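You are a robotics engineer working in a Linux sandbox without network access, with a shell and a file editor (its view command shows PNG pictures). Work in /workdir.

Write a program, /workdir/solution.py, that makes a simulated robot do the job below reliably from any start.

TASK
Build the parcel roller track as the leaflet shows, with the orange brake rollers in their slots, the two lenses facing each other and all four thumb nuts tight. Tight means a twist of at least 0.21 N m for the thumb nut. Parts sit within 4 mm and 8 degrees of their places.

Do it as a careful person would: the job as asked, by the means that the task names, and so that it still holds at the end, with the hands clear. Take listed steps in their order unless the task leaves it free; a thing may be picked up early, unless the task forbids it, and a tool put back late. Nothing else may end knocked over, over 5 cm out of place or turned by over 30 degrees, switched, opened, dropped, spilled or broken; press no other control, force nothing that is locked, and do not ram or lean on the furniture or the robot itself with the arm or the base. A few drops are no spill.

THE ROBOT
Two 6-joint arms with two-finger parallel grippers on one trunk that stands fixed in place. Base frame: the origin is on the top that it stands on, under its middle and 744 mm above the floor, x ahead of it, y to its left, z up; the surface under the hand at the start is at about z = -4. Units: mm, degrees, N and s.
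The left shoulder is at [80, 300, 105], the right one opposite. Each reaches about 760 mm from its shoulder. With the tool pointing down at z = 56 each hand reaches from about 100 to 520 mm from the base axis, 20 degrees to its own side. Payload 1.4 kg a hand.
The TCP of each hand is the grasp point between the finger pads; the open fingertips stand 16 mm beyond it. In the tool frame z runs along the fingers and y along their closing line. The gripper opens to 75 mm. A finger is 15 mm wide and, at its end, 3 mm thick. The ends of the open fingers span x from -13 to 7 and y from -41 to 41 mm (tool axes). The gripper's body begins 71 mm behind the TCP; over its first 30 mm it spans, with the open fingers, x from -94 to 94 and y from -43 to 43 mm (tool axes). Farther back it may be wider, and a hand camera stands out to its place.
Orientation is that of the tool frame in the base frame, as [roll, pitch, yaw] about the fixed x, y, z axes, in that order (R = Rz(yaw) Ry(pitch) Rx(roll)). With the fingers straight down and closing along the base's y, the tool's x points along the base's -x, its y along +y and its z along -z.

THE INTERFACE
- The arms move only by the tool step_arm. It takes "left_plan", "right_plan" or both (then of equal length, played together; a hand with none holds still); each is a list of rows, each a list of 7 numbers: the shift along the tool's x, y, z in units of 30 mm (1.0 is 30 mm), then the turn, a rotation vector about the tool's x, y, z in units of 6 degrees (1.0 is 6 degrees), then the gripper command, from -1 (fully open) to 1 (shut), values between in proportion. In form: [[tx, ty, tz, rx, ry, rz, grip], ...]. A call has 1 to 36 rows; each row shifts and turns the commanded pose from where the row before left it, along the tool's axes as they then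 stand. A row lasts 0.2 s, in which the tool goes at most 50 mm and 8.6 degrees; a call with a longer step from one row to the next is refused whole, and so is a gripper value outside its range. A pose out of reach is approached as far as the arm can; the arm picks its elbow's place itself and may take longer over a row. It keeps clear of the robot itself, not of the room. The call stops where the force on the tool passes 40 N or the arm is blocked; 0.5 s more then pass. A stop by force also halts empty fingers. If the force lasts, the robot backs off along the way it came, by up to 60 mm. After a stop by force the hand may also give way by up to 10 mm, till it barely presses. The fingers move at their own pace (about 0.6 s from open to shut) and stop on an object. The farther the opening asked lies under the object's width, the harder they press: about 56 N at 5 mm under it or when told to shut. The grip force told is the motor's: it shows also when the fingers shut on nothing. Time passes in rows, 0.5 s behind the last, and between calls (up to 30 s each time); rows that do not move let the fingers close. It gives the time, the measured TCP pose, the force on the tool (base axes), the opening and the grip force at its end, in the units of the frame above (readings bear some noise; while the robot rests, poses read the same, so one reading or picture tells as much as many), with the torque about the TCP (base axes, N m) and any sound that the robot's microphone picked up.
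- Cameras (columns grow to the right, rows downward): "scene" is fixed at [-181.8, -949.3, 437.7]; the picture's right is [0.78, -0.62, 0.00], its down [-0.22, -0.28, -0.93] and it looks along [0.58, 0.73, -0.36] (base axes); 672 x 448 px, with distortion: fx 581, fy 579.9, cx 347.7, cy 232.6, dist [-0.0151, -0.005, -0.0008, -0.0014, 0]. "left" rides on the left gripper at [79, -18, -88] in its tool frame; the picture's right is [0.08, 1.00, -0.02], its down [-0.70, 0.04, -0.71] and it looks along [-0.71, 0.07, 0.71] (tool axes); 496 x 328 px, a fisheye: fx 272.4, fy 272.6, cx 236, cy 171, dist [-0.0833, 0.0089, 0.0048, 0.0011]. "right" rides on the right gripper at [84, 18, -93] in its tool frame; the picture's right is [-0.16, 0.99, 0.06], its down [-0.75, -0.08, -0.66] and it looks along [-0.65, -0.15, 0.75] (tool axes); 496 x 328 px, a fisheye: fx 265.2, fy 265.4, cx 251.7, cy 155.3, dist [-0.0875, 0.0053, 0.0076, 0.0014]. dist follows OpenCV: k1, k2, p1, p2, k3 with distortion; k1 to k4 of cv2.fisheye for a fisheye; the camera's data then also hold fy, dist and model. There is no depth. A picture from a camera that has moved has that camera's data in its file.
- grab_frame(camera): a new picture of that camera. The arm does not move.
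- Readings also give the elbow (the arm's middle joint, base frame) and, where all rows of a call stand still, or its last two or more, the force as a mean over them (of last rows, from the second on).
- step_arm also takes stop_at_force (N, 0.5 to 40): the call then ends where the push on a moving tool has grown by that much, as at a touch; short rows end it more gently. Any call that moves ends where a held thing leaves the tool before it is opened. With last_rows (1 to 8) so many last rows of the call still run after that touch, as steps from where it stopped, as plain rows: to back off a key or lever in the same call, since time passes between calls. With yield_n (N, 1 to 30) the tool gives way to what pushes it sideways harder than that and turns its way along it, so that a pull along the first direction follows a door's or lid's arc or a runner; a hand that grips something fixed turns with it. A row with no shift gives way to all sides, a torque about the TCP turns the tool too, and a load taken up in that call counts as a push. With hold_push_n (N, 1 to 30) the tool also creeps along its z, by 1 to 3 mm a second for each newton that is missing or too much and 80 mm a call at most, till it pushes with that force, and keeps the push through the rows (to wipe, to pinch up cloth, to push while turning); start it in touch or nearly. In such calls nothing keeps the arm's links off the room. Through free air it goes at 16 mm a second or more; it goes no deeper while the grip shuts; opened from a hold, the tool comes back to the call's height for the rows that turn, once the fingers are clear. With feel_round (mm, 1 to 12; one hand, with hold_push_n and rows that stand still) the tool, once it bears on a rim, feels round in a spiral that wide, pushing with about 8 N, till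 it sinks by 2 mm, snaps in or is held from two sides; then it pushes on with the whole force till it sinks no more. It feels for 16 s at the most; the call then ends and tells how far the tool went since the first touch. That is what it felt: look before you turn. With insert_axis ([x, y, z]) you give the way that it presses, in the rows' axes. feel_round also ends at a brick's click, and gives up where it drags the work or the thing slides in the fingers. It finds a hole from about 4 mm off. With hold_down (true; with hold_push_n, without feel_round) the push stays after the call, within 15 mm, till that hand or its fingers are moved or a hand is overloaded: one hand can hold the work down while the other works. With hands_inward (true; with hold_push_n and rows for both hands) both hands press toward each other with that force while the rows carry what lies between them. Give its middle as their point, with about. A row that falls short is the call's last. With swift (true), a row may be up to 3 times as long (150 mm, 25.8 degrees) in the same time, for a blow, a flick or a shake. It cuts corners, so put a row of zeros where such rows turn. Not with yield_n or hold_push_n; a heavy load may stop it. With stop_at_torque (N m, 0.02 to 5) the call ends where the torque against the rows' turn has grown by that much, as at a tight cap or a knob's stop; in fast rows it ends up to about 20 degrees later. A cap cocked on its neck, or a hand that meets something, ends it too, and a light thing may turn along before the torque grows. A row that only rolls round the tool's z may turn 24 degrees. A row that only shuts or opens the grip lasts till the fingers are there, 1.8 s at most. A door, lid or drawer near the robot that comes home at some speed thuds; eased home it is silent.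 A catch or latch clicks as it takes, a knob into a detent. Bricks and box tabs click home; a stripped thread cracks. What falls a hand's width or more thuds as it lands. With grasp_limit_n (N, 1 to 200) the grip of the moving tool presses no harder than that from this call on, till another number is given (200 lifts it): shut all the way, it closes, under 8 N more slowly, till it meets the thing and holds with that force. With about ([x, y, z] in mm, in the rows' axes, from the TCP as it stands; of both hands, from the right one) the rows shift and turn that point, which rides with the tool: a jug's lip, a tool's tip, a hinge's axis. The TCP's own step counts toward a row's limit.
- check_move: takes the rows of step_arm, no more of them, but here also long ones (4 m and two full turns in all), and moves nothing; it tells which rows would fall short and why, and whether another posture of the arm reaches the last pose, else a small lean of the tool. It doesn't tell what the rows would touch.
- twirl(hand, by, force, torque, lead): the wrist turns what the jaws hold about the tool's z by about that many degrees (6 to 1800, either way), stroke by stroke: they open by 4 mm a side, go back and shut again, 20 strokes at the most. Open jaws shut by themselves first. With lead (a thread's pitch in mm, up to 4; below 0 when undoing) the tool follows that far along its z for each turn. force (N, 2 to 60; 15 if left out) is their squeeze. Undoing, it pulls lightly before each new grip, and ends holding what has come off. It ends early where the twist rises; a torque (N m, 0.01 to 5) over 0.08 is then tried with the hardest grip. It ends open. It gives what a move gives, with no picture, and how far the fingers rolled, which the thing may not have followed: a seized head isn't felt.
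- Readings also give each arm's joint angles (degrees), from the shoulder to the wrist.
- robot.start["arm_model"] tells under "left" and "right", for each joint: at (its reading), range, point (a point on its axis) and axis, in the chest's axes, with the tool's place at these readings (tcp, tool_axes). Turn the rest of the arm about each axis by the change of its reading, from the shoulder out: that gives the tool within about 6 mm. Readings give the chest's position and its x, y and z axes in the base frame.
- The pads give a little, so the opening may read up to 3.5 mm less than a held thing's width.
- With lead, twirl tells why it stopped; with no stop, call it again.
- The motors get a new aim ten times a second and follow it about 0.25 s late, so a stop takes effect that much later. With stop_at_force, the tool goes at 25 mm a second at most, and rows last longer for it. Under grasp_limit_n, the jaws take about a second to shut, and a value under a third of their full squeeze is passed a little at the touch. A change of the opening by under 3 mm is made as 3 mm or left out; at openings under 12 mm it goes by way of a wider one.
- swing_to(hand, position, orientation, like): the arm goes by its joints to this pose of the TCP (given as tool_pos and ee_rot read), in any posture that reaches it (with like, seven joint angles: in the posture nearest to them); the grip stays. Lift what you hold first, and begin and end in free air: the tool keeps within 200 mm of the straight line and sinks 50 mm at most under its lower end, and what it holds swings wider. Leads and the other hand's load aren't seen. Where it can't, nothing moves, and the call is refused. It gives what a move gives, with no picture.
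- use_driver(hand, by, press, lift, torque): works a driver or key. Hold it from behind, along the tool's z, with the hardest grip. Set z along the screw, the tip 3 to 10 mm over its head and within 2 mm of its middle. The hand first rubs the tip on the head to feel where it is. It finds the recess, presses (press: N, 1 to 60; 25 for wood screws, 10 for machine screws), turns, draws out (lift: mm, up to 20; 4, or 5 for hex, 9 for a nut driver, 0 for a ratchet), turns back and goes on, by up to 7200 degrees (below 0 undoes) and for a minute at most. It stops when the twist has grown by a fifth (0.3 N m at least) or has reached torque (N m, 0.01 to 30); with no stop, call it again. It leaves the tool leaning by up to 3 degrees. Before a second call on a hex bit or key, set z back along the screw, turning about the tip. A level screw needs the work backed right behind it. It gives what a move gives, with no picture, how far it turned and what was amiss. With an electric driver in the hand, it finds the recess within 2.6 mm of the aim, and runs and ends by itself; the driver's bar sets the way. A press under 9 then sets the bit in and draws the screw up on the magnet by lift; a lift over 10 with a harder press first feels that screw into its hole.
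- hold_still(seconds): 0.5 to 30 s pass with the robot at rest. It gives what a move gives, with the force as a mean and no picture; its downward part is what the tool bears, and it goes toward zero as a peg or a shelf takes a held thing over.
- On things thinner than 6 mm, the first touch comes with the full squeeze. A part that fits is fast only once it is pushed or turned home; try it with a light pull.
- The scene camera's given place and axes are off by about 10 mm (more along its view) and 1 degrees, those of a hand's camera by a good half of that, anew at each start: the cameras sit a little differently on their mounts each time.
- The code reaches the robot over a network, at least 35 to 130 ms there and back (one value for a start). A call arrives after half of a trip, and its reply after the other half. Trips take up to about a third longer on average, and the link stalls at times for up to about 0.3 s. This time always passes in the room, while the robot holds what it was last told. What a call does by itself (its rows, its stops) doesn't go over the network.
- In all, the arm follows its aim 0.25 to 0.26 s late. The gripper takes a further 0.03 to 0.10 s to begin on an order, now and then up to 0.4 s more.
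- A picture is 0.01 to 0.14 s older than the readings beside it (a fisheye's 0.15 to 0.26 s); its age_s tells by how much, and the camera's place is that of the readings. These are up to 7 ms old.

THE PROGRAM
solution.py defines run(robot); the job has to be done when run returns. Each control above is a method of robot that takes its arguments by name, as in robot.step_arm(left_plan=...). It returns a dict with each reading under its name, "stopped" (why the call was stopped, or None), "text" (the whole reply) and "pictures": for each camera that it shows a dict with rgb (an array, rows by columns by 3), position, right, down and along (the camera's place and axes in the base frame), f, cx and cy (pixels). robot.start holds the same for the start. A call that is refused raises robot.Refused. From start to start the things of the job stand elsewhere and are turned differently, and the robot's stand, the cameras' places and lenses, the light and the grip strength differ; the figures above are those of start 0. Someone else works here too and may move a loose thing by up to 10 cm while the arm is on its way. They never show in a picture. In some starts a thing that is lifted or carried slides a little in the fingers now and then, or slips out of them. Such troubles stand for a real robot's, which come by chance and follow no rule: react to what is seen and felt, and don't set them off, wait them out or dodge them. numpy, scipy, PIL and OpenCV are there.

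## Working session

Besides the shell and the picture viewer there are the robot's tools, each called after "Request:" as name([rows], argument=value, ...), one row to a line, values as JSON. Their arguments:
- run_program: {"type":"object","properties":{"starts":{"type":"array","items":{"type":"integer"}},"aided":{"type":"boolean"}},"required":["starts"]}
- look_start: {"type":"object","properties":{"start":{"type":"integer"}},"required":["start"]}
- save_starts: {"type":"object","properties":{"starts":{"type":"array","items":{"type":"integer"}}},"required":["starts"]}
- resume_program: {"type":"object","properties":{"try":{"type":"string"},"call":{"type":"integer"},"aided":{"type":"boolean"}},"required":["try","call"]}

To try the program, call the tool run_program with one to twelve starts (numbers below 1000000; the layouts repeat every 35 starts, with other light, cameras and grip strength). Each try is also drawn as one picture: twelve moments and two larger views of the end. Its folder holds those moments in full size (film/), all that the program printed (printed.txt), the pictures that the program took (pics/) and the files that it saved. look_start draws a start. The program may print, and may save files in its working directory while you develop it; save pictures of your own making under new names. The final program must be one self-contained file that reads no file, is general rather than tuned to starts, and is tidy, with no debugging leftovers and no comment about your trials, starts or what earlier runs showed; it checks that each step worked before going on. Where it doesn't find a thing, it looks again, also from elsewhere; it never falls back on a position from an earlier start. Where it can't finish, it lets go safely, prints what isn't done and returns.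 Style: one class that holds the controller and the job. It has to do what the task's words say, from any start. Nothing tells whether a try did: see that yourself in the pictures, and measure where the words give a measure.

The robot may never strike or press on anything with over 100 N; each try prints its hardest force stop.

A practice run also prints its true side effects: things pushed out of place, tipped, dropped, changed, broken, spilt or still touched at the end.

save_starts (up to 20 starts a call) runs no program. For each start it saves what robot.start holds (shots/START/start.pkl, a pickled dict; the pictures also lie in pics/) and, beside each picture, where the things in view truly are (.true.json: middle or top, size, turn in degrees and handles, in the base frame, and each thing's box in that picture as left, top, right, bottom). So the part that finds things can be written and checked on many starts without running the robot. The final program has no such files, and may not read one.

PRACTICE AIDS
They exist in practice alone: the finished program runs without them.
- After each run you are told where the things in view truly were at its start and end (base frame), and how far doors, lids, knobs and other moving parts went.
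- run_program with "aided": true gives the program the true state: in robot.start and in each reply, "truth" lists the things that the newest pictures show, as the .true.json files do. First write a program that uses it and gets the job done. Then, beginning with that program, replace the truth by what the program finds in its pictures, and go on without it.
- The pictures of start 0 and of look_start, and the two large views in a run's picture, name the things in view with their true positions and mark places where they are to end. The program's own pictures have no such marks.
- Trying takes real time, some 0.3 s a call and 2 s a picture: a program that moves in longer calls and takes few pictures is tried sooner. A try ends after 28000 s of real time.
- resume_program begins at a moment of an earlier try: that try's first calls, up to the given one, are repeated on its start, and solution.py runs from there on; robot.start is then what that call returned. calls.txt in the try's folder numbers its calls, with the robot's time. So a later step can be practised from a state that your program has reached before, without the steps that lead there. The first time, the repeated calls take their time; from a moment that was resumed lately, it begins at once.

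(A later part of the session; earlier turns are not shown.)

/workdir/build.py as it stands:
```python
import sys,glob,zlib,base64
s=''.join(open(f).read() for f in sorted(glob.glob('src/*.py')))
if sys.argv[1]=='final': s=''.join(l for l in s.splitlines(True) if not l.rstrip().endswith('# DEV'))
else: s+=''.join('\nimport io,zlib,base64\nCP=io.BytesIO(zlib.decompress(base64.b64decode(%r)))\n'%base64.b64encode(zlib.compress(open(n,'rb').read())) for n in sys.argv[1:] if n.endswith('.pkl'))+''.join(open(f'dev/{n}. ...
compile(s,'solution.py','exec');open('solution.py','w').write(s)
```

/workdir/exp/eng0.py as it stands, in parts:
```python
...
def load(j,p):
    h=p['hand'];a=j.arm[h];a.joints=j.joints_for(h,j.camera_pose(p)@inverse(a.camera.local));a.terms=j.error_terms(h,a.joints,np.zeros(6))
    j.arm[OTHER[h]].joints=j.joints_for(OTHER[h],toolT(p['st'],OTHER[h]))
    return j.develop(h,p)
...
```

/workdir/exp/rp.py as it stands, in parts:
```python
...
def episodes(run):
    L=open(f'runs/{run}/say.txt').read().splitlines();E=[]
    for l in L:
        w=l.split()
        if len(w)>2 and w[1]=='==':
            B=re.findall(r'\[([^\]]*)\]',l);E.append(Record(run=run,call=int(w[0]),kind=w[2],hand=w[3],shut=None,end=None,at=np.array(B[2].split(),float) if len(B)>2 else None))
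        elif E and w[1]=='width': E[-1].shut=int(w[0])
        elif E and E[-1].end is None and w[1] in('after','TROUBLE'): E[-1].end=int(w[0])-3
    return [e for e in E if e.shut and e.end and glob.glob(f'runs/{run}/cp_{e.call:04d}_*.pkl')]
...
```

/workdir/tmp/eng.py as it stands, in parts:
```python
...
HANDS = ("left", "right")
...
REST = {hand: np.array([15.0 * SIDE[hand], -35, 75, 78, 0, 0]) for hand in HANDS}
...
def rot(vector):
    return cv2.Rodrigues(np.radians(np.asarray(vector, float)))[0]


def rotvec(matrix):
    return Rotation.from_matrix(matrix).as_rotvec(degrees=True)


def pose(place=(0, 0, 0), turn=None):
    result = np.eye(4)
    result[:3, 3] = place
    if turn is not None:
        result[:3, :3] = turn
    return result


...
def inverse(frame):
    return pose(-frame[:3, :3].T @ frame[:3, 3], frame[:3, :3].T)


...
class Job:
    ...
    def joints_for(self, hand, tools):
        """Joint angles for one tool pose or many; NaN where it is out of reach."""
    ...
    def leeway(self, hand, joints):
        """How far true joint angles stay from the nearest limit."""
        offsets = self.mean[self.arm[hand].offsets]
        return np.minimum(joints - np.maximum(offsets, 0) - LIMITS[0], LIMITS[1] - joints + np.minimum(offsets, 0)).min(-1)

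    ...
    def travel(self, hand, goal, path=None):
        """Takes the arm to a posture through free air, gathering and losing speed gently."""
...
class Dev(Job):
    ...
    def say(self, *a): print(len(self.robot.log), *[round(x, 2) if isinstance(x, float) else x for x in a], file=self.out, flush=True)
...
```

```bash
cd /workdir; sed -n 1,75p runs/025_start124/say.txt | grep " in \[" | cut -c1-50; cat > exp/fo.py <<'E'
import pickle,sys,numpy as np
np.set_printoptions(precision=2,suppress=True,linewidth=200)
r=pickle.load(open(f'runs/{sys.argv[1]}/rec.pkl','rb'));a,b=map(int,sys.argv[2].split('-'));q=None
for n in r['notes']:
    if n['what']=='follow' and a<=n['call']<=b and (len(sys.argv)<4 or n['hand']==sys.argv[3]):
        print(n['call'],n['hand'][0],'ask',(n['way']*n['travel']).round(1),'got',(n['q']-(0 if q is None else q)).round(1),'lead',n['lead'].round(1));q=n['q']
E
python3 exp/fo.py 025_start124 130-195 left
```

```text
148 in [ 0.9 -1.8 66.9  1.1 -1.8 68.1] sd 1.2 sh [
168 in [ 0.5 -2.8 65.9 -0.1 -2.8 67.3] sd 1.1 sh [
191 in [-0.6  0.8 67.2 -0.2  0.8 67.2] sd 1.1 sh [
211 in [ 0.7 -0.6 65.4  2.1 -0.5 66.2] sd 1.0 sh [
231 in [ 0.9 -4.1 65.   1.1 -4.1 67.2] sd 1.1 sh [
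254 in [ 0.4  0.7 66.2 -1.1  0.6 67.2] sd 1.1 sh [
272 in [ 0.   0.  66.3  0.3  0.  66.6] sd 1.2 sh [
290 in [ 0.  -0.6 68.4  1.2 -0.5 68.5] sd 1.1 sh [
132 l ask [-0.1 -0.2  4.9 -5.6  0.3  0. ] got [-68.9  22.1  82.1  78.    1.8  17.5] lead [-0.4 -2.4  0.3 -1.   0.9  1. ]
137 l ask [ 0.6  0.5  0.  -0.9  0.3  0. ] got [ 1.1  0.4 -0.  -0.4  0.  -0.1] lead [ 0.6  0.6 -0.5 -1.   1.   0.1]
138 l ask [ 0.   0.   0.  -0.4  0.4  0. ] got [-0.1  0.   0.  -0.2  0.2  0. ] lead [ 0.1 -0.8 -0.5 -0.9  1.2 -0.1]
139 l ask [ 0.   0.   0.  -0.2  0.2  0. ] got [-0.1 -0.   0.   0.1  0.2  0. ] lead [ 0.1 -0.8 -0.6 -1.2  1.  -0. ]
142 l ask [ 0.   0.   0.  -0.4  0.4  0.3] got [-0.  -0.   0.  -0.1  0.1  0.3] lead [ 0.  -0.8 -0.5 -1.2  1.3  1.1]
143 l ask [-0.1  0.   0.  -0.3  0.   0. ] got [-0.7 -0.1  0.1  0.1 -0.  -0.1] lead [-0.3 -0.8 -0.6 -1.4 -0.1  0.1]
144 l ask [ 0.2  0.   0.  -0.4  0.   0. ] got [ 0.8  0.1 -0.  -0.3  0.1  0.1] lead [ 0.4 -0.9 -0.5 -1.2 -0.2 -0.1]
145 l ask [-0.1  0.   0.   0.   0.   0. ] got [-0.7 -0.1  0.1  0.1 -0.   0. ] lead [-0.4 -0.8 -0.6  0.6 -0.1 -0.1]
146 l ask [ 0.1  0.   0.  -0.2  0.   0. ] got [ 0.5  0.1 -0.1  0.1 -0.  -0.1] lead [ 0.6 -0.9 -0.4 -1.4 -0.1  0. ]
147 l ask [ 0.   0.   0.  -0.2  0.   0. ] got [-0.  0. -0.  0.  0. -0.] lead [ 0.  -0.8 -0.5 -1.4 -0.2 -0. ]
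148 l ask [ 0.   0.   1.8 -2.   0.   0. ] got [ 0.  -0.1  1.2 -1.9  0.  -0.1] lead [-0.  -0.8  1.  -1.3 -0.2  0. ]
149 l ask [-0.1 -0.2  1.7 -1.3 -0.  -0. ] got [-0.4 -0.7  1.2 -1.4 -0.3 -0.2] lead [-0.6 -1.8  0.9 -1.1 -1.  -1.1]
152 l ask [0.  0.9 0.  0.4 0.  0. ] got [ 0.   0.1 -0.   0.2 -0.1  0. ] lead [-0.   1.4 -0.5  1.7 -0.3 -0.1]
155 l ask [ 0.1  0.5 -3.1  3.6  0.3  0.3] got [ 0.5  0.4 -2.9  4.4  0.3  0.3] lead [ 0.6  0.7 -1.8  0.6  1.2  1. ]
157 l ask [ 0.   0.7  0.  -1.2  0.4  0. ] got [-0.1  0.6  0.  -1.   0.3 -0. ] lead [ 0.1  0.6 -0.6 -1.4  1.2 -0.1]
158 l ask [ 0.   0.   0.  -0.3  0.   0. ] got [-0.1  0.  -0.  -0.  -0.1 -0.1] lead [ 0.1 -0.8 -0.5 -1.3 -0.   0. ]
159 l ask [ 0.   0.   0.  -0.2  0.   0. ] got [-0.1  0.   0.   0.2  0.   0. ] lead [ 0.1 -0.8 -0.5 -1.5 -0.2 -0. ]
162 l ask [ 0.   0.   0.  -0.3  0.   0. ] got [ 0.  -0.1  0.1 -0.  -0.   0. ] lead [-0.  -0.9 -0.5 -1.5 -0.3 -0.1]
163 l ask [ 0.   0.   0.  -0.3  0.   0. ] got [-0.1  0.  -0.1 -0.2 -0.  -0. ] lead [ 0.1 -0.9 -0.5 -1.3 -0.1  0. ]
164 l ask [ 0.   0.   0.  -0.2  0.   0. ] got [ 0.1  0.  -0.   0.1  0.1  0.1] lead [-0.1 -0.9 -0.5 -1.4 -0.2 -0.1]
165 l ask [ 0.   0.   0.  -0.2  0.   0. ] got [ 0.  -0.   0.  -0.1 -0.1 -0.1] lead [-0.  -0.8 -0.6 -1.2 -0.1  0.1]
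166 l ask [ 0.   0.   0.  -0.2  0.   0. ] got [-0.  -0.   0.  -0.1  0.   0.1] lead [ 0.  -0.8 -0.5 -1.2 -0.2 -0.1]
167 l ask [ 0.   0.   0.   0.  -0.1  0. ] got [-0.   0.  -0.   0.3 -0.5 -0. ] lead [ 0.  -0.8 -0.5  0.4 -0.8  0. ]
168 l ask [ 0.   0.   1.8 -2.1  0.2  0. ] got [-0.  -0.   1.5 -2.3  0.5 -0. ] lead [ 0.  -0.8  0.8 -0.9  1.1 -0. ]
169 l ask [ 0.  -0.3  1.7 -1.2 -0.1  0. ] got [ 0.  -0.7  1.3 -1.4 -0.1  0. ] lead [-0.  -2.   0.8 -0.9 -1.2 -0.1]
172 l ask [0.  0.7 0.  0.6 0.  0. ] got [-0.1  0.  -0.   0.2 -0.1 -0.1] lead [ 0.   1.3 -0.5  1.8 -0.3 -0. ]
175 l ask [-0.1  0.6 -3.5  4.2 -0.3 -0.2] got [-0.5  0.4 -3.1  4.8 -0.4 -0.5] lead [-0.5  0.9 -2.   0.7 -0.9 -0.9]
180 l ask [ 0.   0.6  0.  -1.4 -0.3  0. ] got [ 0.1  0.5 -0.1 -1.1 -0.5  0.1] lead [-0.   0.7 -0.5 -1.4 -0.9 -0. ]
181 l ask [ 0.   0.2  0.  -0.3  0.2  0. ] got [-0.   0.3 -0.1  0.2  0.3 -0. ] lead [ 0.   0.4 -0.5 -1.5  1.3  0. ]
182 l ask [ 0.   0.   0.  -0.3  0.   0. ] got [-0.  -0.1  0.  -0.1  0.  -0. ] lead [ 0.  -0.8 -0.6 -1.4 -0.2  0. ]
185 l ask [ 0.   0.   0.  -0.2  0.   0. ] got [-0.1 -0.   0.  -0.1 -0.1 -0.1] lead [ 0.  -0.8 -0.6 -1.2 -0.3 -0. ]
186 l ask [ 0.   0.   0.  -0.2 -0.1  0. ] got [ 0.1  0.   0.1 -0.1 -0.3  0.1] lead [-0.1 -0.8 -0.6 -1.2 -0.9 -0.1]
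187 l ask [ 0.  -0.2  0.   0.   0.   0. ] got [-0.1 -0.1 -0.1  0.4 -0.1 -0.1] lead [ 0.1 -2.4 -0.5  0.3 -0.1  0.1]
188 l ask [ 0.   0.   0.  -0.3  0.   0. ] got [ 0.   0.  -0.  -0.2  0.1  0. ] lead [-0.  -0.9 -0.5 -1.3 -0.2 -0. ]
189 l ask [ 0.   0.   0.  -0.2  0.   0. ] got [-0.1 -0.1  0.1 -0.2 -0.1 -0.1] lead [ 0.1 -0.8 -0.6 -1.1 -0.1  0.1]
190 l ask [ 0.   0.   0.  -0.2  0.   0. ] got [ 0.   0.1 -0.1 -0.1  0.   0. ] lead [-0.  -0.9 -0.5 -1.1 -0.2 -0. ]
191 l ask [ 0.  -0.8  2.9 -2.9  0.1  0. ] got [ 0.  -1.2  2.9 -2.7  0.2  0.1] lead [-0.  -2.   0.5 -1.3  1.3 -0.1]
192 l ask [ 0.   0.4  0.8 -1.1  0.4  0. ] got [ 0.4  0.1  0.5 -1.5  0.8 -0.1] lead [ 0.6  0.9  0.7 -0.7  0.8  0.1]
195 l ask [ 0.   0.6  0.   0.6 -0.3  0.3] got [-0.1 -0.   0.   0.1 -0.2  0.4] lead [ 0.1  1.1 -0.5  2.1 -1.2  1. ]
```

```bash
cd /workdir; RAW=1 OMP_NUM_THREADS=1 python3 exp/ov.py 025_start124 2 1.7 196 197 236 237; cp tmp/a.png tmp/b.png;  OMP_NUM_THREADS=1 python3 exp/ov.py 025_start124 2 1.7 196 197 277 278
```

```text
(no output)
```

View /workdir/tmp/a.png

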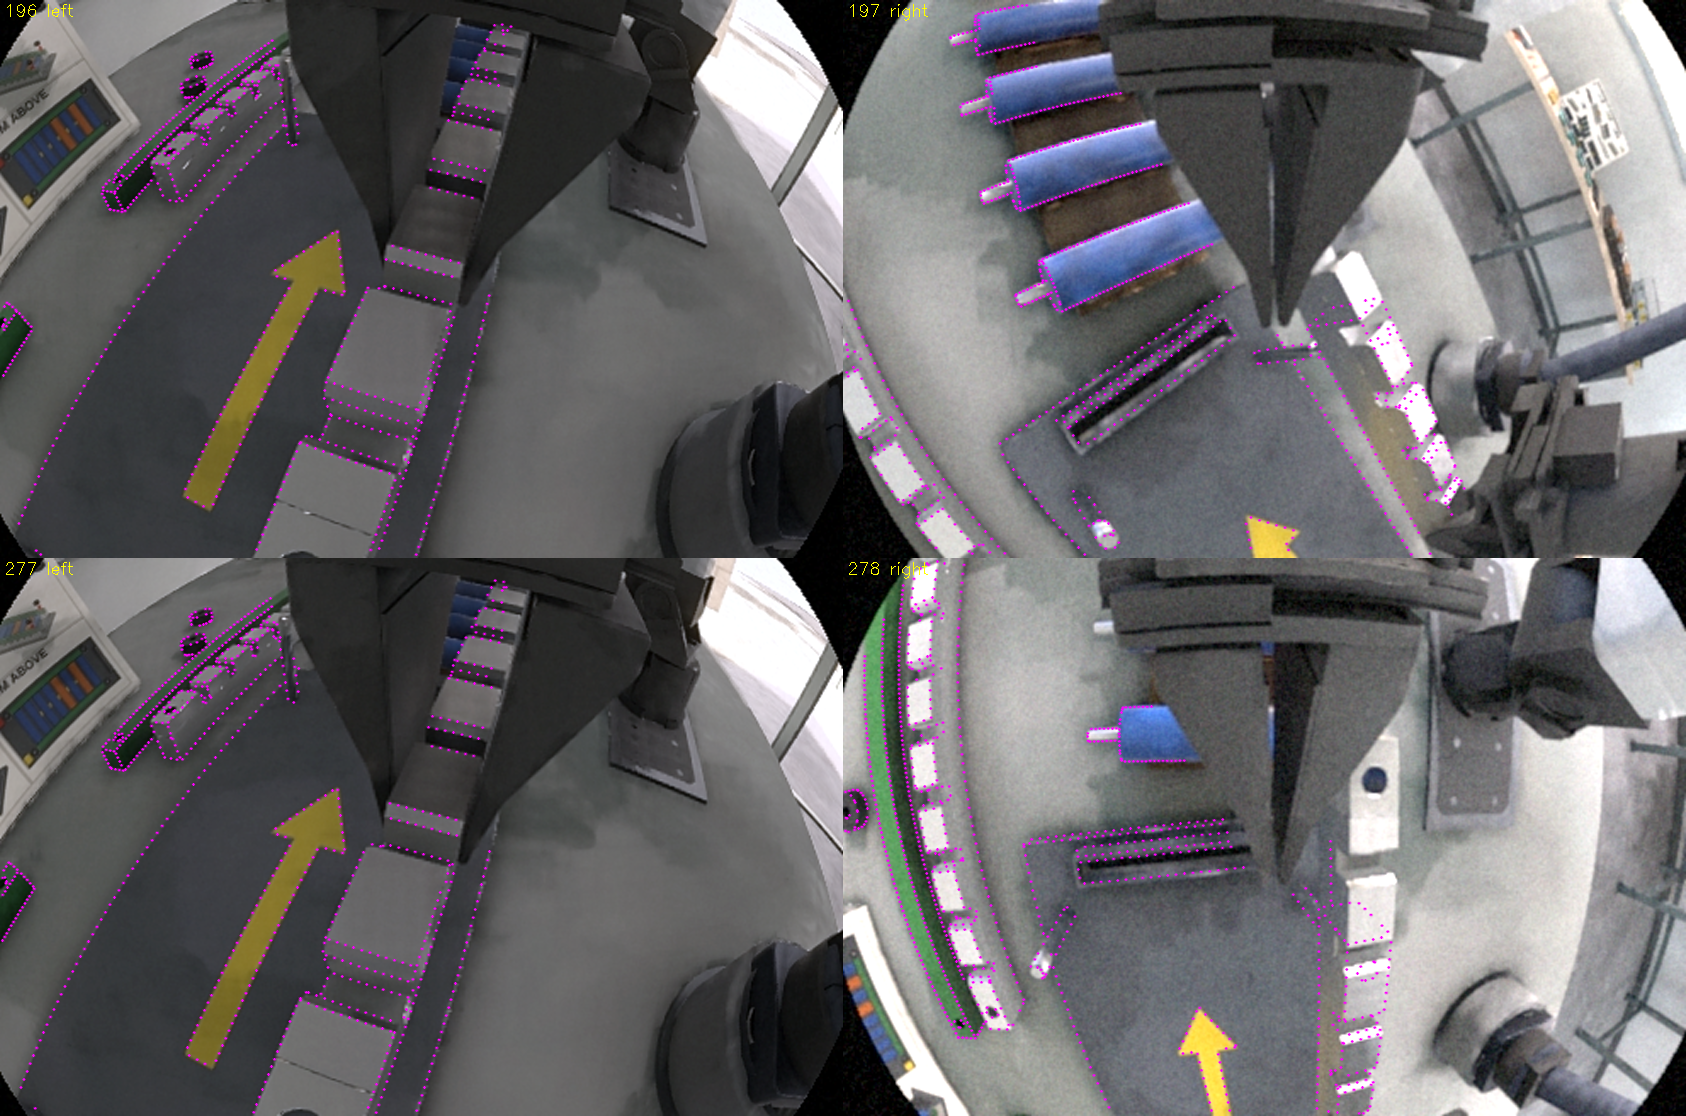

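```bash
cd /workdir; OMP_NUM_THREADS=1 python3 exp/ov.py 025_start124 3 1.1 87 121-136; python3 - <<'E'
import pickle,numpy as np
r=pickle.load(open('runs/025_start124/rec.pkl','rb'))
for n in r['notes']:
    if n['what']=='snap' and 84<n['call']<137 and 'after' in n:
        print(n['call'],[(p[1],(p[2][:2,3]).round().tolist(),n['after'][p[3]][[0,1,5]].round(1).tolist(),s and round(s,2)) for p,s in zip(n['parts'],n['shares']) if p[0]=='rail'])
E
```

```text
87 [(None, [375.0, 175.0], [-1.3, 1.7, -1.2], 0.75), (None, [408.0, -245.0], [1.3, -0.8, -0.2], None)]
90 [(None, [375.0, 175.0], [-1.7, 2.0, -1.2], 0.77), (None, [408.0, -245.0], [2.4, -0.5, -0.2], None)]
93 [(None, [375.0, 175.0], [-2.3, 1.8, -1.2], 0.79), (None, [408.0, -245.0], [3.4, -0.1, -0.3], None)]
96 [(None, [375.0, 175.0], [-2.4, 1.9, -1.2], 0.8), (None, [408.0, -245.0], [3.8, -0.1, -0.3], None)]
99 [(None, [375.0, 175.0], [-2.2, 1.9, -1.2], 0.78), (None, [408.0, -245.0], [3.4, -0.3, -0.2], None)]
104 [(None, [375.0, 175.0], [-2.9, 1.7, -1.2], None), (None, [408.0, -245.0], [3.6, -0.2, -0.2], None)]
107 [(None, [375.0, 175.0], [-2.4, 1.9, -1.2], None), (None, [408.0, -245.0], [3.5, 0.2, -0.1], 0.65)]
110 [(None, [375.0, 175.0], [-2.4, 1.9, -1.2], None), (None, [408.0, -245.0], [3.3, 0.5, -0.1], 0.62)]
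113 [(None, [375.0, 175.0], [-2.3, 1.9, -1.2], None), (None, [408.0, -245.0], [3.4, 0.5, -0.1], 0.62)]
116 [(None, [375.0, 175.0], [-2.3, 1.9, -1.2], 0.73), (None, [408.0, -245.0], [3.4, 0.2, -0.1], 0.63)]
121 [(None, [375.0, 175.0], [3.7, -20.1, -1.2], 0.72), (None, [408.0, -245.0], [3.2, 0.2, -0.2], None)]
123 [(None, [375.0, 175.0], [3.5, -19.6, -0.9], 0.73), (None, [408.0, -245.0], [3.3, -0.6, -0.0], None)]
128 [('left', [1.0, 0.0], [-0.3, -0.0, 0.2], 0.64), (None, [408.0, -245.0], [3.3, -0.5, -0.0], None)]
131 [('left', [1.0, 0.0], [-0.4, 0.1, 0.2], 0.71), (None, [408.0, -245.0], [3.1, -0.5, -0.0], None)]
133 [('left', [1.0, 0.0], [-0.4, -0.0, 0.2], 0.73), (None, [408.0, -245.0], [3.2, -0.5, -0.0], 0.72)]
136 [('left', [1.0, 0.0], [-0.6, -0.0, 0.1], 0.65), (None, [408.0, -245.0], [3.2, -0.6, -0.0], 0.64)]
```

View /workdir/tmp/a.png

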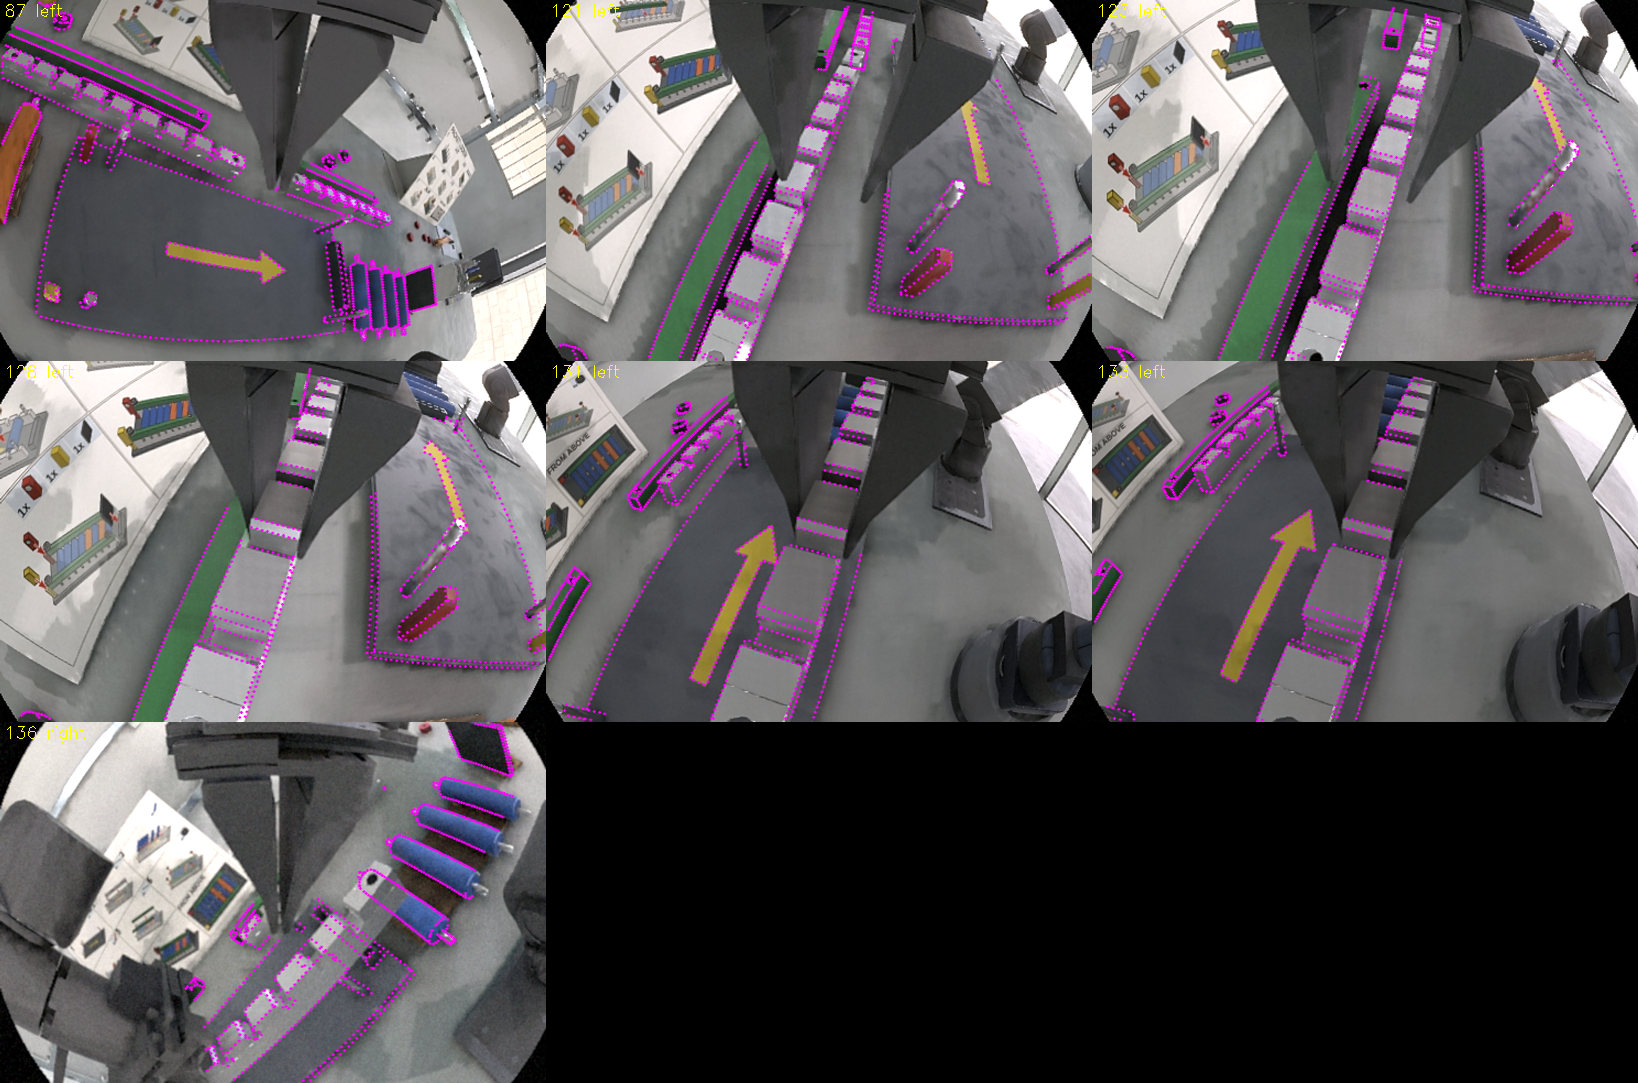

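```bash
cd /workdir; for s in 122 128; do grep "== nut\|at grip\|TROUBLE\|find nut\|width" runs/025_start$s/say.txt | awk '$1>560' | cut -c1-150 | head -44; echo; done
```

```text
570 at grip 0.9 [ -6.37   7.73 -47.07   4.85   4.7    0.43]
580 at grip 0.93 [ -5.06   6.31 -50.07   1.97   1.44   0.31]
590 at grip 0.91 [-14.83  19.09 -41.98   6.64   5.18   0.64]
590 TROUBLE the nut can't be reached by the fingers
601 find nut [0.66 0.3 ]
601 == nut right 1.85 [ 0.  0. -1.] [-0.    0.   22.86] [ 383.26 -505.77] to [156. -69.] True t 1051.6
614 at grip 0.93 [ -1.31   8.89 -34.85   6.02   2.36   0.94]
624 at grip 0.93 [ -0.15  10.65 -34.85   6.24   1.94   0.73]
634 at grip 0.91 [-0.98 -1.81  5.23  0.81 -0.91 -0.15]
634 TROUBLE the nut can't be reached by the fingers
645 find nut [0.62 0.22]
645 == nut right 2.06 [ 0.21  0.   -0.98] [-2.29  0.   22.62] [ 383.43 -505.5 ] to [156. -69.] True t 1132.3
655 at grip 0.84 [-0.21 -0.21 -0.06 -0.18  0.31 -0.04]
656 width 27.8 29.64
822 == nut left 2.24 [-0.1   0.   -0.99] [ 1.15  0.   22.79] [402.59 575.96] to [-156.   69.] True t 1536.6
832 at grip 0.78 [-0.22  0.89  0.3   0.23 -0.14  0.08]
833 width 28.8 29.64
988 == nut left 2.86 [ 0.31  0.   -0.95] [-3.4   0.   22.32] [469.29 619.34] to [-156.  -69.] True t 1931.4
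992 TROUBLE the nut isn't where it should be
1002 find nut [0.7  0.18]
1002 == nut left 2.45 [ 0.21  0.   -0.98] [-2.29  0.   22.62] [452.59 540.77] to [-156.  -69.] True t 1954.6
1009 at grip 0.77 [-0.38  0.06  0.09  0.29 -0.11 -0.04]
1010 width 27.1 29.65
1148 == nut right 3.87 [ 0.5   0.   -0.87] [-5.5   0.   21.39] [ 622.52 -416.69] to [156.  69.] True t 2302.1
1159 at grip 0.83 [ 0.69  0.68  0.29  0.07 -0.09 -0.05]
1160 width 27.1 29.66
1399 TROUBLE the nut doesn't go in
1411 == nut right 3.03 [-0.21  0.   -0.98] [ 2.29  0.   22.61] [135.78 -44.9 ] to [156.  69.] True t 2693.4
1417 at grip 0.72 [ 0.23 -0.65 -0.52  0.03  0.04  0.25]
1418 width 26.9 29.63
1616 TROUBLE the nut doesn't go in
1628 == nut right 4.55 [-0.1   0.   -0.99] [ 1.15  0.   22.79] [524.11 -91.54] to [156.  69.] True t 2995.4
1637 at grip 0.91 [ 0.04 -0.06  1.07 -1.66 -0.86  0.72]
1638 width 27.1 29.63
1802 TROUBLE the nut doesn't go in
1814 == nut right 4.16 [ 0.21  0.   -0.98] [-2.29  0.   22.61] [ 224.86 -202.6 ] to [156.  69.] True t 3271.7
1821 at grip 0.82 [-0.32  0.71  0.17  0.14 -0.5  -0.18]
1822 width 26.9 29.63
1994 at grip 0.88 [ 0.45 -0.28  1.17 -2.03  0.   -0.49]
1995 width 25.2 25.86
2027 at grip 0.71 [ 0.39  0.12  0.75  0.28 -0.19 -0.21]
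2028 width 25.0 25.86
2067 at grip 0.77 [-0.2   0.1   0.34 -0.09 -0.15 -0.15]
2068 width 7.9 8.62

594 == nut right 2.38 [ 0.1   0.   -0.99] [-1.15  0.   22.76] [ 526.75 -357.88] to [156.  69.] True t 1000.5
605 at grip 0.76 [ 0.43  0.02 -0.75 -0.01 -0.21  0.37]
606 width 29.2 29.55
748 == nut left 2.43 [ 0.21  0.   -0.98] [-2.29  0.   22.57] [ 140.32 -198.08] to [-156.  -69.] True t 1355.7
766 at grip 0.67 [  0.35  -1.13 -30.62   1.09   0.15   0.  ]
780 at grip 0.69 [ -1.2   -1.25 -26.73   1.01   0.08  -0.29]
795 at grip 0.66 [ -2.64  -0.43 -21.3    1.05  -0.05  -0.41]
795 TROUBLE the nut can't be reached by the fingers
808 find nut [0.57 0.  ]
808 == nut right 2.02 [ 0.  0. -1.] [-0.    0.   22.82] [ 140.06 -198.72] to [156. -69.] True t 1433.4
814 at grip 0.7 [ 0.04 -0.34 -0.01  0.04 -0.07  0.25]
815 width 28.5 29.54
944 == nut left 4.01 [ 0.5   0.   -0.87] [-5.5   0.   21.34] [628.68 409.8 ] to [-156.  -69.] True t 1745.8
958 at grip 0.83 [-0.48 -0.04 -0.99 -0.03  0.11  0.29]
959 width 16.8 29.53
959 TROUBLE the nut isn't gripped squarely
970 find nut [0.39 0.29]
970 == nut left 9.02 [ 0.67  0.   -0.74] [-7.36  0.   19.99] [675.53 258.9 ] to [-156.  -69.] True t 1798.4
983 at grip None [ 0.74 -0.18  0.32 -2.9   0.08 -0.37]
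984 width 28.5 29.53
1117 == nut left 5.67 [ 0.67  0.   -0.74] [-7.36  0.   19.99] [675.96 257.14] to [-156.   69.] True t 2142.7
1121 TROUBLE the nut isn't where it should be
1132 find nut [0.35 0.18]
1132 == nut left 4.43 [ 0.5   0.   -0.87] [-5.5   0.   21.34] [632.82 415.47] to [-156.   69.] True t 2167.1
1136 TROUBLE the nut isn't where it should be
1146 find nut [0.26 0.21]
1146 == nut left 3.01 [-0.21  0.   -0.98] [ 2.29  0.   22.58] [336.33 694.92] to [-156.   69.] True t 2193.0
1150 TROUBLE the nut isn't where it should be
1161 find nut [0.12 0.11]
1243 find nut [0.27 0.21]
1243 == nut left 4.52 [ 0.5   0.   -0.87] [-5.5   0.   21.34] [631.47 416.33] to [-156.   69.] True t 2352.5
1250 TROUBLE the nut isn't where it should be
1261 find nut [0.15 0.13]
1261 == nut left 4.38 [ 0.5   0.   -0.87] [-5.5   0.   21.34] [630.03 412.21] to [-156.   69.] True t 2382.6
1265 TROUBLE the nut isn't where it should be
1275 find nut [0.25 0.13]
1275 == nut left 4.4 [ 0.5   0.   -0.87] [-5.5   0.   21.34] [629.83 414.2 ] to [-156.   69.] True t 2406.4
1279 TROUBLE the nut isn't where it should be
1289 find nut [0.23 0.1 ]
1289 == nut left 4.36 [ 0.5   0.   -0.87] [-5.5   0.   21.34] [629.3  414.35] to [-156.   69.] True t 2431.2
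1293 TROUBLE the nut isn't where it should be
1303 find nut [0.24 0.1 ]
1303 == nut left 4.32 [ 0.5   0.   -0.87] [-5.5   0.   21.34] [628.12 416.01] to [-156.   69.] True t 2454.1
1307 TROUBLE the nut isn't where it should be
```

```bash
cd /workdir; OMP_NUM_THREADS=1 python3 exp/ov.py 025_start128 3 1.1 752 760 949 953 964 1136; cp tmp/a.png tmp/b.png; OMP_NUM_THREADS=1 python3 exp/ov.py 025_start122 3 1.1 562 564 598; python3 -c "
import cv2,numpy as np;cv2.imwrite('tmp/a.png',np.vstack([cv2.imread('tmp/b.png'),cv2.imread('tmp/a.png')]))"; python3 exp/fo.py 025_start128 946-959; grep -m3 -A0 "EXTRA.*reach" runs/025_start12[28]/say.txt | cut -c1-300
```

```text
946 r ask [-78.5 -22.8 -38.6   1.3  -4.8 105.6] got [-14.9 -34.8  74.7  75.8   1.3   1.4] lead [-0.4 -0.4 -0.5  0.8 -0.2  1.1]
948 l ask [ -4.   97.8 -47.5 -16.   -1.1  -3.5] got [ 25.4  98.  -52.9 -11.8  -5.2  -7.6] lead [-1.4  0.1  3.1 -2.5 -1.  -1.1]
951 l ask [ -0.6  -4.2  14.3 -11.7  -0.7  -0.6] got [ -1.2  -4.7  19.1 -13.3  -0.3  -0.9] lead [-0.7 -2.5  0.8 -1.2 -0.9 -0.5]
953 l ask [ 0.   0.   0.   0.4 -2.6  0.6] got [-0.1 -0.   0.1  0.1 -2.   1.1] lead [ 0.1 -0.6  0.2  0.9 -1.2  0.4]
954 l ask [ 0.   0.   0.   0.3 -0.6 -0.3] got [ 0.  -0.   0.2  0.4 -0.1 -0.4] lead [-0.  -0.3 -0.3  0.8 -1.3 -0.8]
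955 l ask [ 0.7 -0.3  4.5 -4.4  1.7 -0.5] got [ 1.1 -0.5  3.6 -5.4  2.5 -1. ] lead [ 0.9 -2.2  1.5 -0.4  0.4 -0.2]
956 l ask [ 0.   0.   0.9  0.9 -0.3  0.5] got [-0.1  0.1  1.3  0.3 -0.2  0.5] lead [ 0.1 -0.5  0.2  1.6 -1.3  0.8]
957 l ask [ 0.   0.   0.   0.  -0.3  0.3] got [-0.1  0.   0.1  0.  -0.4  0. ] lead [ 0.1 -0.4 -0.2 -0.1 -0.9  0.9]
958 l ask [ 0.   0.  -0.6  0.7  0.   0.3] got [ 0.  -0.  -0.8  0.7  0.   0.4] lead [-0.  -0.4 -0.2  1.  -0.   0.7]
runs/025_start128/say.txt:754 EXTRA step_arm {'left hand out of reach, approached as far as the arm can': 'row 4 (row 4: the arm would meet the other arm; short by 28.0 mm and 3.0 degrees)'}
runs/025_start128/say.txt:757 EXTRA step_arm {'left hand out of reach, approached as far as the arm can': 'row 1 (row 1: the arm would meet the other arm; short by 14.0 mm and 1.0 degrees)'}
runs/025_start128/say.txt:759 EXTRA step_arm {'left hand out of reach, approached as far as the arm can': 'row 1 (row 1: the arm would meet the other arm; short by 14.0 mm and 1.0 degrees)'}
```

View /workdir/tmp/a.png

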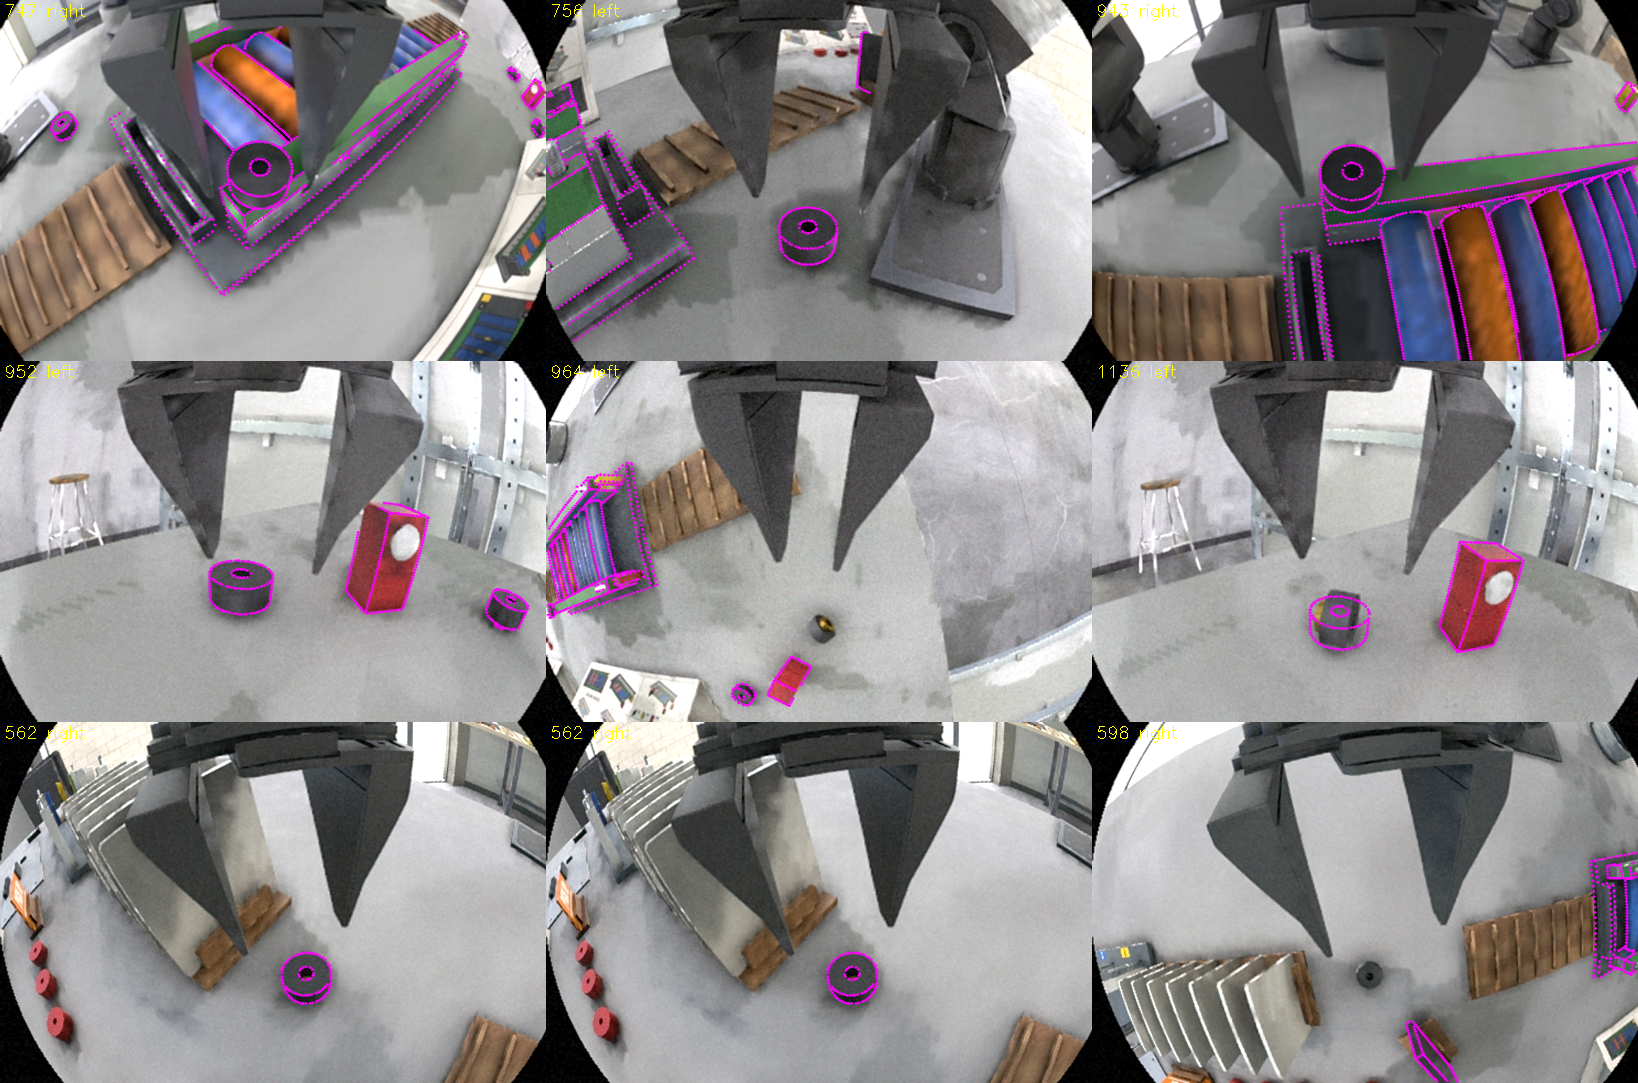

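```bash
cd /workdir; cat > exp/sh.py <<'E'
# compact show lines: sh.py run a-b
import sys,re,numpy as np
a,b=map(int,sys.argv[2].split('-'));o=''
for l in open(f'runs/{sys.argv[1]}/say.txt'):
    w=l.split()
    if len(w)>1 and w[0].isdigit() and a<=int(w[0])<=b:
        if ' sd ' in l:
            B=[np.array(x.split(),float) for x in re.findall(r'\[([^\]]*)\]',l)[:4]];v=B[0].reshape(2,3)
            if w[1]=='near': o+=f"\n{w[0]} d={B[2][[0,1,2,3,4]]} sh={B[1]}"
            else: o+=f" {w[1][:4]}({' '.join(f'{x:.1f}' for x in (v.ravel() if len(sys.argv)>3 else v.mean(0)))})"
        elif w[1] in('==','after','TROUBLE'): o+='\n'+l[:120].strip()
print(re.sub(' +',' ',o))
E
python3 exp/sh.py 025_start122 1148-1400; python3 exp/sh.py 025_start122 1814-1860;  python3 exp/sh.py 025_start121 531-672; python3 exp/sh.py 025_start125 700-883
```

```text
1148 == nut right 3.87 [ 0.5 0. -0.87] [-5.5 0. 21.39] [ 622.52 -416.69] to [156. 69.] True t 2302.1 hove(3.5 0.4 43.8)
1167 d=[-1. 0.5 -0.7 0.1 -0.3] sh=[0.72 0.47] set(-0.0 -0.6 18.6) in(-0.2 0.5 12.8) sunk(-0.6 2.6 11.3) down(-0.8 2.6 11.4) down(-0.6 2.9 11.4) down(-0.9 2.9 11.6)
1186 d=[-1. 0.4 -0.7 -0.1 -0.2] sh=[0.7 0.57] set(-0.1 0.9 11.7) in(0.1 3.1 11.9) sunk(-0.2 2.8 11.7) down(-0.8 2.8 11.6) down(-0.5 2.6 11.8) down(-0.6 2.5 12.1)
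1210 d=[-1.3 0.5 -0.8 -0.2 -0. ] sh=[0.69 0.66] watc(-0.6 1.4 12.4) set(-0.2 0.2 12.1) in(-0.2 0.4 12.1) sunk(-0.4 0.8 12.0) down(-0.6 0.8 12.1) down(-0.8 0.9 11.9) down(-0.6 1.2 11.8)
1239 d=[-2.3 0.4 -0.9 -0.9 -1.9] sh=[0.75 0.72] set(-0.4 0.6 11.8) in(-0.3 1.2 11.8) sunk(-0.2 0.9 11.9) down(-0.6 1.2 11.8) down(-1.1 1.7 11.5) down(-0.3 1.3 11.9)
1265 d=[-1.6 0.3 -1.2 -0.9 -3.8] sh=[0.76 0.67] set(-0.4 0.7 12.3) in(-0.6 0.7 11.3) sunk(-0.4 0.9 11.9) down(-0.8 1.1 11.9) down(-1.0 1.1 12.1) down(-0.9 1.1 12.1)
1291 d=[-1.3 0.4 -1.2 -0.9 -5. ] sh=[0.75 0.64] watc(-0.8 0.8 12.3) set(-0.3 -0.4 12.5) in(-0.6 -0.2 12.2) sunk(-0.8 0.8 12.2) down(-0.8 0.8 12.2) down(-0.9 0.9 11.9) down(-0.8 1.0 12.1)
1320 d=[-0.7 0.2 -1.3 -1.3 -6.7] sh=[0.76 0.65] set(-0.5 1.2 12.3) in(-0.9 1.1 11.6) sunk(-0.9 0.8 12.1) down(-0.9 1.2 12.0) down(-0.9 1.1 12.4) down(-0.8 1.2 12.3)
1346 d=[-0.6 0.2 -1.4 -1.1 -7.7] sh=[0.78 0.61] set(-1.1 0.8 12.3) in(-1.0 0.4 11.8) sunk(-0.8 0.9 12.2) down(-0.9 0.9 12.2) down(-0.9 1.1 12.1) down(-0.9 0.9 12.3)
1372 d=[-0.2 0.1 -1.5 -1.1 -8.8] sh=[0.73 0.59] watc(-0.8 0.9 12.8) set(-0.4 -0.2 12.6) in(-0.5 0.1 12.8) sunk(-0.2 0.9 12.4) down(-0.6 1.1 11.9) down(-0.8 0.9 11.9) down(-0.6 0.8 12.0)
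1399 TROUBLE the nut doesn't go in

1814 == nut right 4.16 [ 0.21 0. -0.98] [-2.29 0. 22.61] [ 224.86 -202.6 ] to [156. 69.] True t 3271.7 hove(3.9 0.5 47.1)
1829 d=[-0.7 0.2 1. 0.5 -0.3] sh=[0.84 0.73] set(-0.2 -0.0 21.0) in(-0.1 0.2 12.3) sunk(-0.5 1.4 11.1) down(-0.4 1.3 11.1) down(-0.5 1.3 11.2) down(-0.3 1.4 11.1)
1847 after 0 0.72 [-1.33 0.36 2.94 0.01 0.72 0.21] base [-8.62 16.6 0. 0. 0. 0.64]
1847 == strokes right [ 0.1 0. -0.99] [-150. -360.]
 hove(-1.4 -0.1 44.5)
549 d=[-1. -0. -0.7 -0.1 -0.5] sh=[0.73 0.42] set(-0.4 0.2 20.3) in(-0.9 1.5 14.4) sunk(-0.2 1.8 14.4) sunk(-0.1 2.1 14.5)
560 d=[-1.1 0.1 -0.5 0. -0.8] sh=[0.78 0.49] set(-0.8 0.2 20.9) in(-1.1 1.1 14.2) sunk(-1.5 0.5 14.3) sunk(-1.1 0.9 14.5)
571 d=[-0.9 0.1 -0.6 0. -1. ] sh=[0.67 0.4 ] watc(0.9 -0.9 25.4) set(0.9 0.3 20.4) in(1.0 0.8 15.9) sunk(1.6 0.9 16.1) sunk(1.8 1.1 16.1)
587 d=[-1.5 -0. 1. 0.4 -0.7] sh=[0.71 0.43] set(-0.6 0.2 20.4) in(-0.6 0.5 15.6) sunk(-0.3 0.7 15.8) sunk(-0.1 1.0 16.1)
599 d=[-1.6 -0.1 0.9 0.3 -0.9] sh=[0.76 0.46] set(-1.2 -1.0 19.6) in(-2.0 -0.8 15.9) sunk(-2.2 -0.9 16.1) sunk(-2.0 -0.5 16.2)
612 d=[-1.6 -0.1 0.9 0.3 -1.3] sh=[0.77 0.39] watc(1.2 1.0 24.2) set(-1.8 2.5 20.0) in(-3.0 3.9 15.9) sunk(-3.8 3.4 15.9) sunk(-3.7 3.0 16.1)
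628 d=[-1.9 -0.1 1. 0.3 -1.2] sh=[0.69 0.45] set(-0.2 2.3 20.6) in(-0.1 2.9 15.7) sunk(-0.1 2.5 15.8) sunk(0.1 2.5 15.8)
642 d=[-1.6 -0.1 0.7 0.2 -1.6] sh=[0.71 0.39] set(-0.2 0.8 20.0) in(-0.8 0.6 15.4) sunk(-1.4 0.2 15.6) sunk(-1.2 0.3 15.8)
655 d=[-1.9 -0.1 0.7 0.1 -1.1] sh=[0.7 0.47] watc(4.0 -3.7 24.3) set(0.3 -1.8 20.1) in(0.2 -0.7 12.5) sunk(0.1 -0.5 8.2) down(0.2 -0.6 8.2)
672 after 8 0.62 [ 0.41 0.23 -0.3 0.14 0.29 -0.12] base [ 33.96 -14.53 0. 0. 0. 2.09]
672 == strokes left [-0.21 0. -0.98] [-185. -460.]
 hove(1.2 -4.0 43.8)
717 d=[-1.5 -0. 0. -0. 0.1] sh=[0.84 0.41] set(-0.2 0.0 20.0) in(-1.9 1.0 14.4) sunk(-1.5 1.8 14.6) sunk(-1.8 0.9 14.6)
734 d=[-1.5 -0.1 0.2 -0. -0.3] sh=[0.82 0.48] set(0.4 -0.4 19.8) in(-0.8 -0.1 14.9) sunk(-0.8 -0.4 14.6) sunk(-0.9 -1.0 14.8)
750 d=[-1.5 -0.1 0.3 -0. -0.6] sh=[0.84 0.45] watc(2.8 -1.4 25.1) set(0.7 -0.4 19.7) in(-0.3 -0.6 14.9) sunk(0.0 -1.3 14.6) sunk(0.1 -1.5 14.8)
772 d=[-1.4 -0.2 0.3 -0.2 -0.8] sh=[0.8 0.51] set(-0.6 0.8 19.8) in(-1.8 0.0 14.8) sunk(-1.9 -1.0 14.6) sunk(-1.8 -1.2 15.0)
790 d=[-1.5 -0.2 0.5 -0.4 -1. ] sh=[0.82 0.47] set(-1.1 0.6 20.1) in(-2.3 0.2 15.1) sunk(-2.9 -0.2 15.1) sunk(-3.2 -0.8 15.4)
808 d=[-1.8 -0.3 0.9 -0.6 -0.8] sh=[0.77 0.52] watc(0.7 0.8 24.3) set(-0.7 0.4 19.8) in(-1.6 0.3 14.8) sunk(-1.6 -0.7 14.7) sunk(-1.4 -1.1 14.6)
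825 d=[-2.1 -0.3 0.4 -0.4 -1.4] sh=[0.78 0.48] set(-0.2 -1.2 19.6) in(-1.9 -1.4 15.1) sunk(-2.5 -2.5 14.7) sunk(-2.1 -2.5 14.9)
843 d=[-1.9 -0.2 0.4 -0.3 -1.7] sh=[0.79 0.47] set(-0.4 0.1 19.7) in(-1.5 -0.2 15.1) sunk(-1.4 -1.0 14.8) sunk(-1.3 -1.1 14.8)
861 d=[-1.9 -0.2 0.3 -0.2 -1.5] sh=[0.76 0.49] watc(3.3 -0.9 24.7) set(1.4 1.3 19.6) in(1.2 1.3 12.4) sunk(0.8 0.5 7.9) down(0.8 0.7 7.8)
883 after 8 0.7 [-0.3 1.09 0.97 0.02 -0.58 0.12] base [-11.66 17. 0. 0. 0. -2.72]
883 == strokes left [ 0. 0. -1.] [-145. -395.]
```

```bash
cd /workdir; cat > dev/guard.py <<'E'
def main(j):
    R=np.random.default_rng(1);D=[]
    for h in HANDS: j.rest(h)
    j.travel('right',np.array([55,15,70,78,0,0.]))
    for k,rest in enumerate((REST['left'],np.array([80,0,75,78,0,0.]))):
        if k: j.travel('left',rest)
        n=0
        while n<110:
            b=np.radians(R.uniform(-150,-20));u=np.array([np.cos(b),np.sin(b),0]);z=R.choice([10,10,40,80,150,250])
            turn=rot([0,0,85])@rot([0,180-R.uniform(0,45),0])@rot([R.normal(0,12),0,0])@rot([0,0,R.uniform(-110,110)])
            T=np.array([pose(np.array([60,300,z])+u*r,turn) for r in np.arange(230,55,-5)])
            if not (j.leeway('right',j.joints_for('right',T))>2).all(): continue
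            n+=1;a=j.arm['right'].aim;rows=[]
            for t in T:
                s=inverse(a)@t;rows.append([*(s[:3,3]/30),*(rotvec(s[:3,:3])/6),-1]);a=t
            try: r=j.robot.r.check_move(right_plan=np.array(rows).tolist())
            except j.robot.Refused as e: print(str(e)[:100]);continue
            D.append((k,j.arm['left'].joints,T,r['text']))
    print(D[0][3][:700]);pickle.dump(D,open('guard.pkl','wb'))
E
python3 build.py guard
```

```text
(no output)
```

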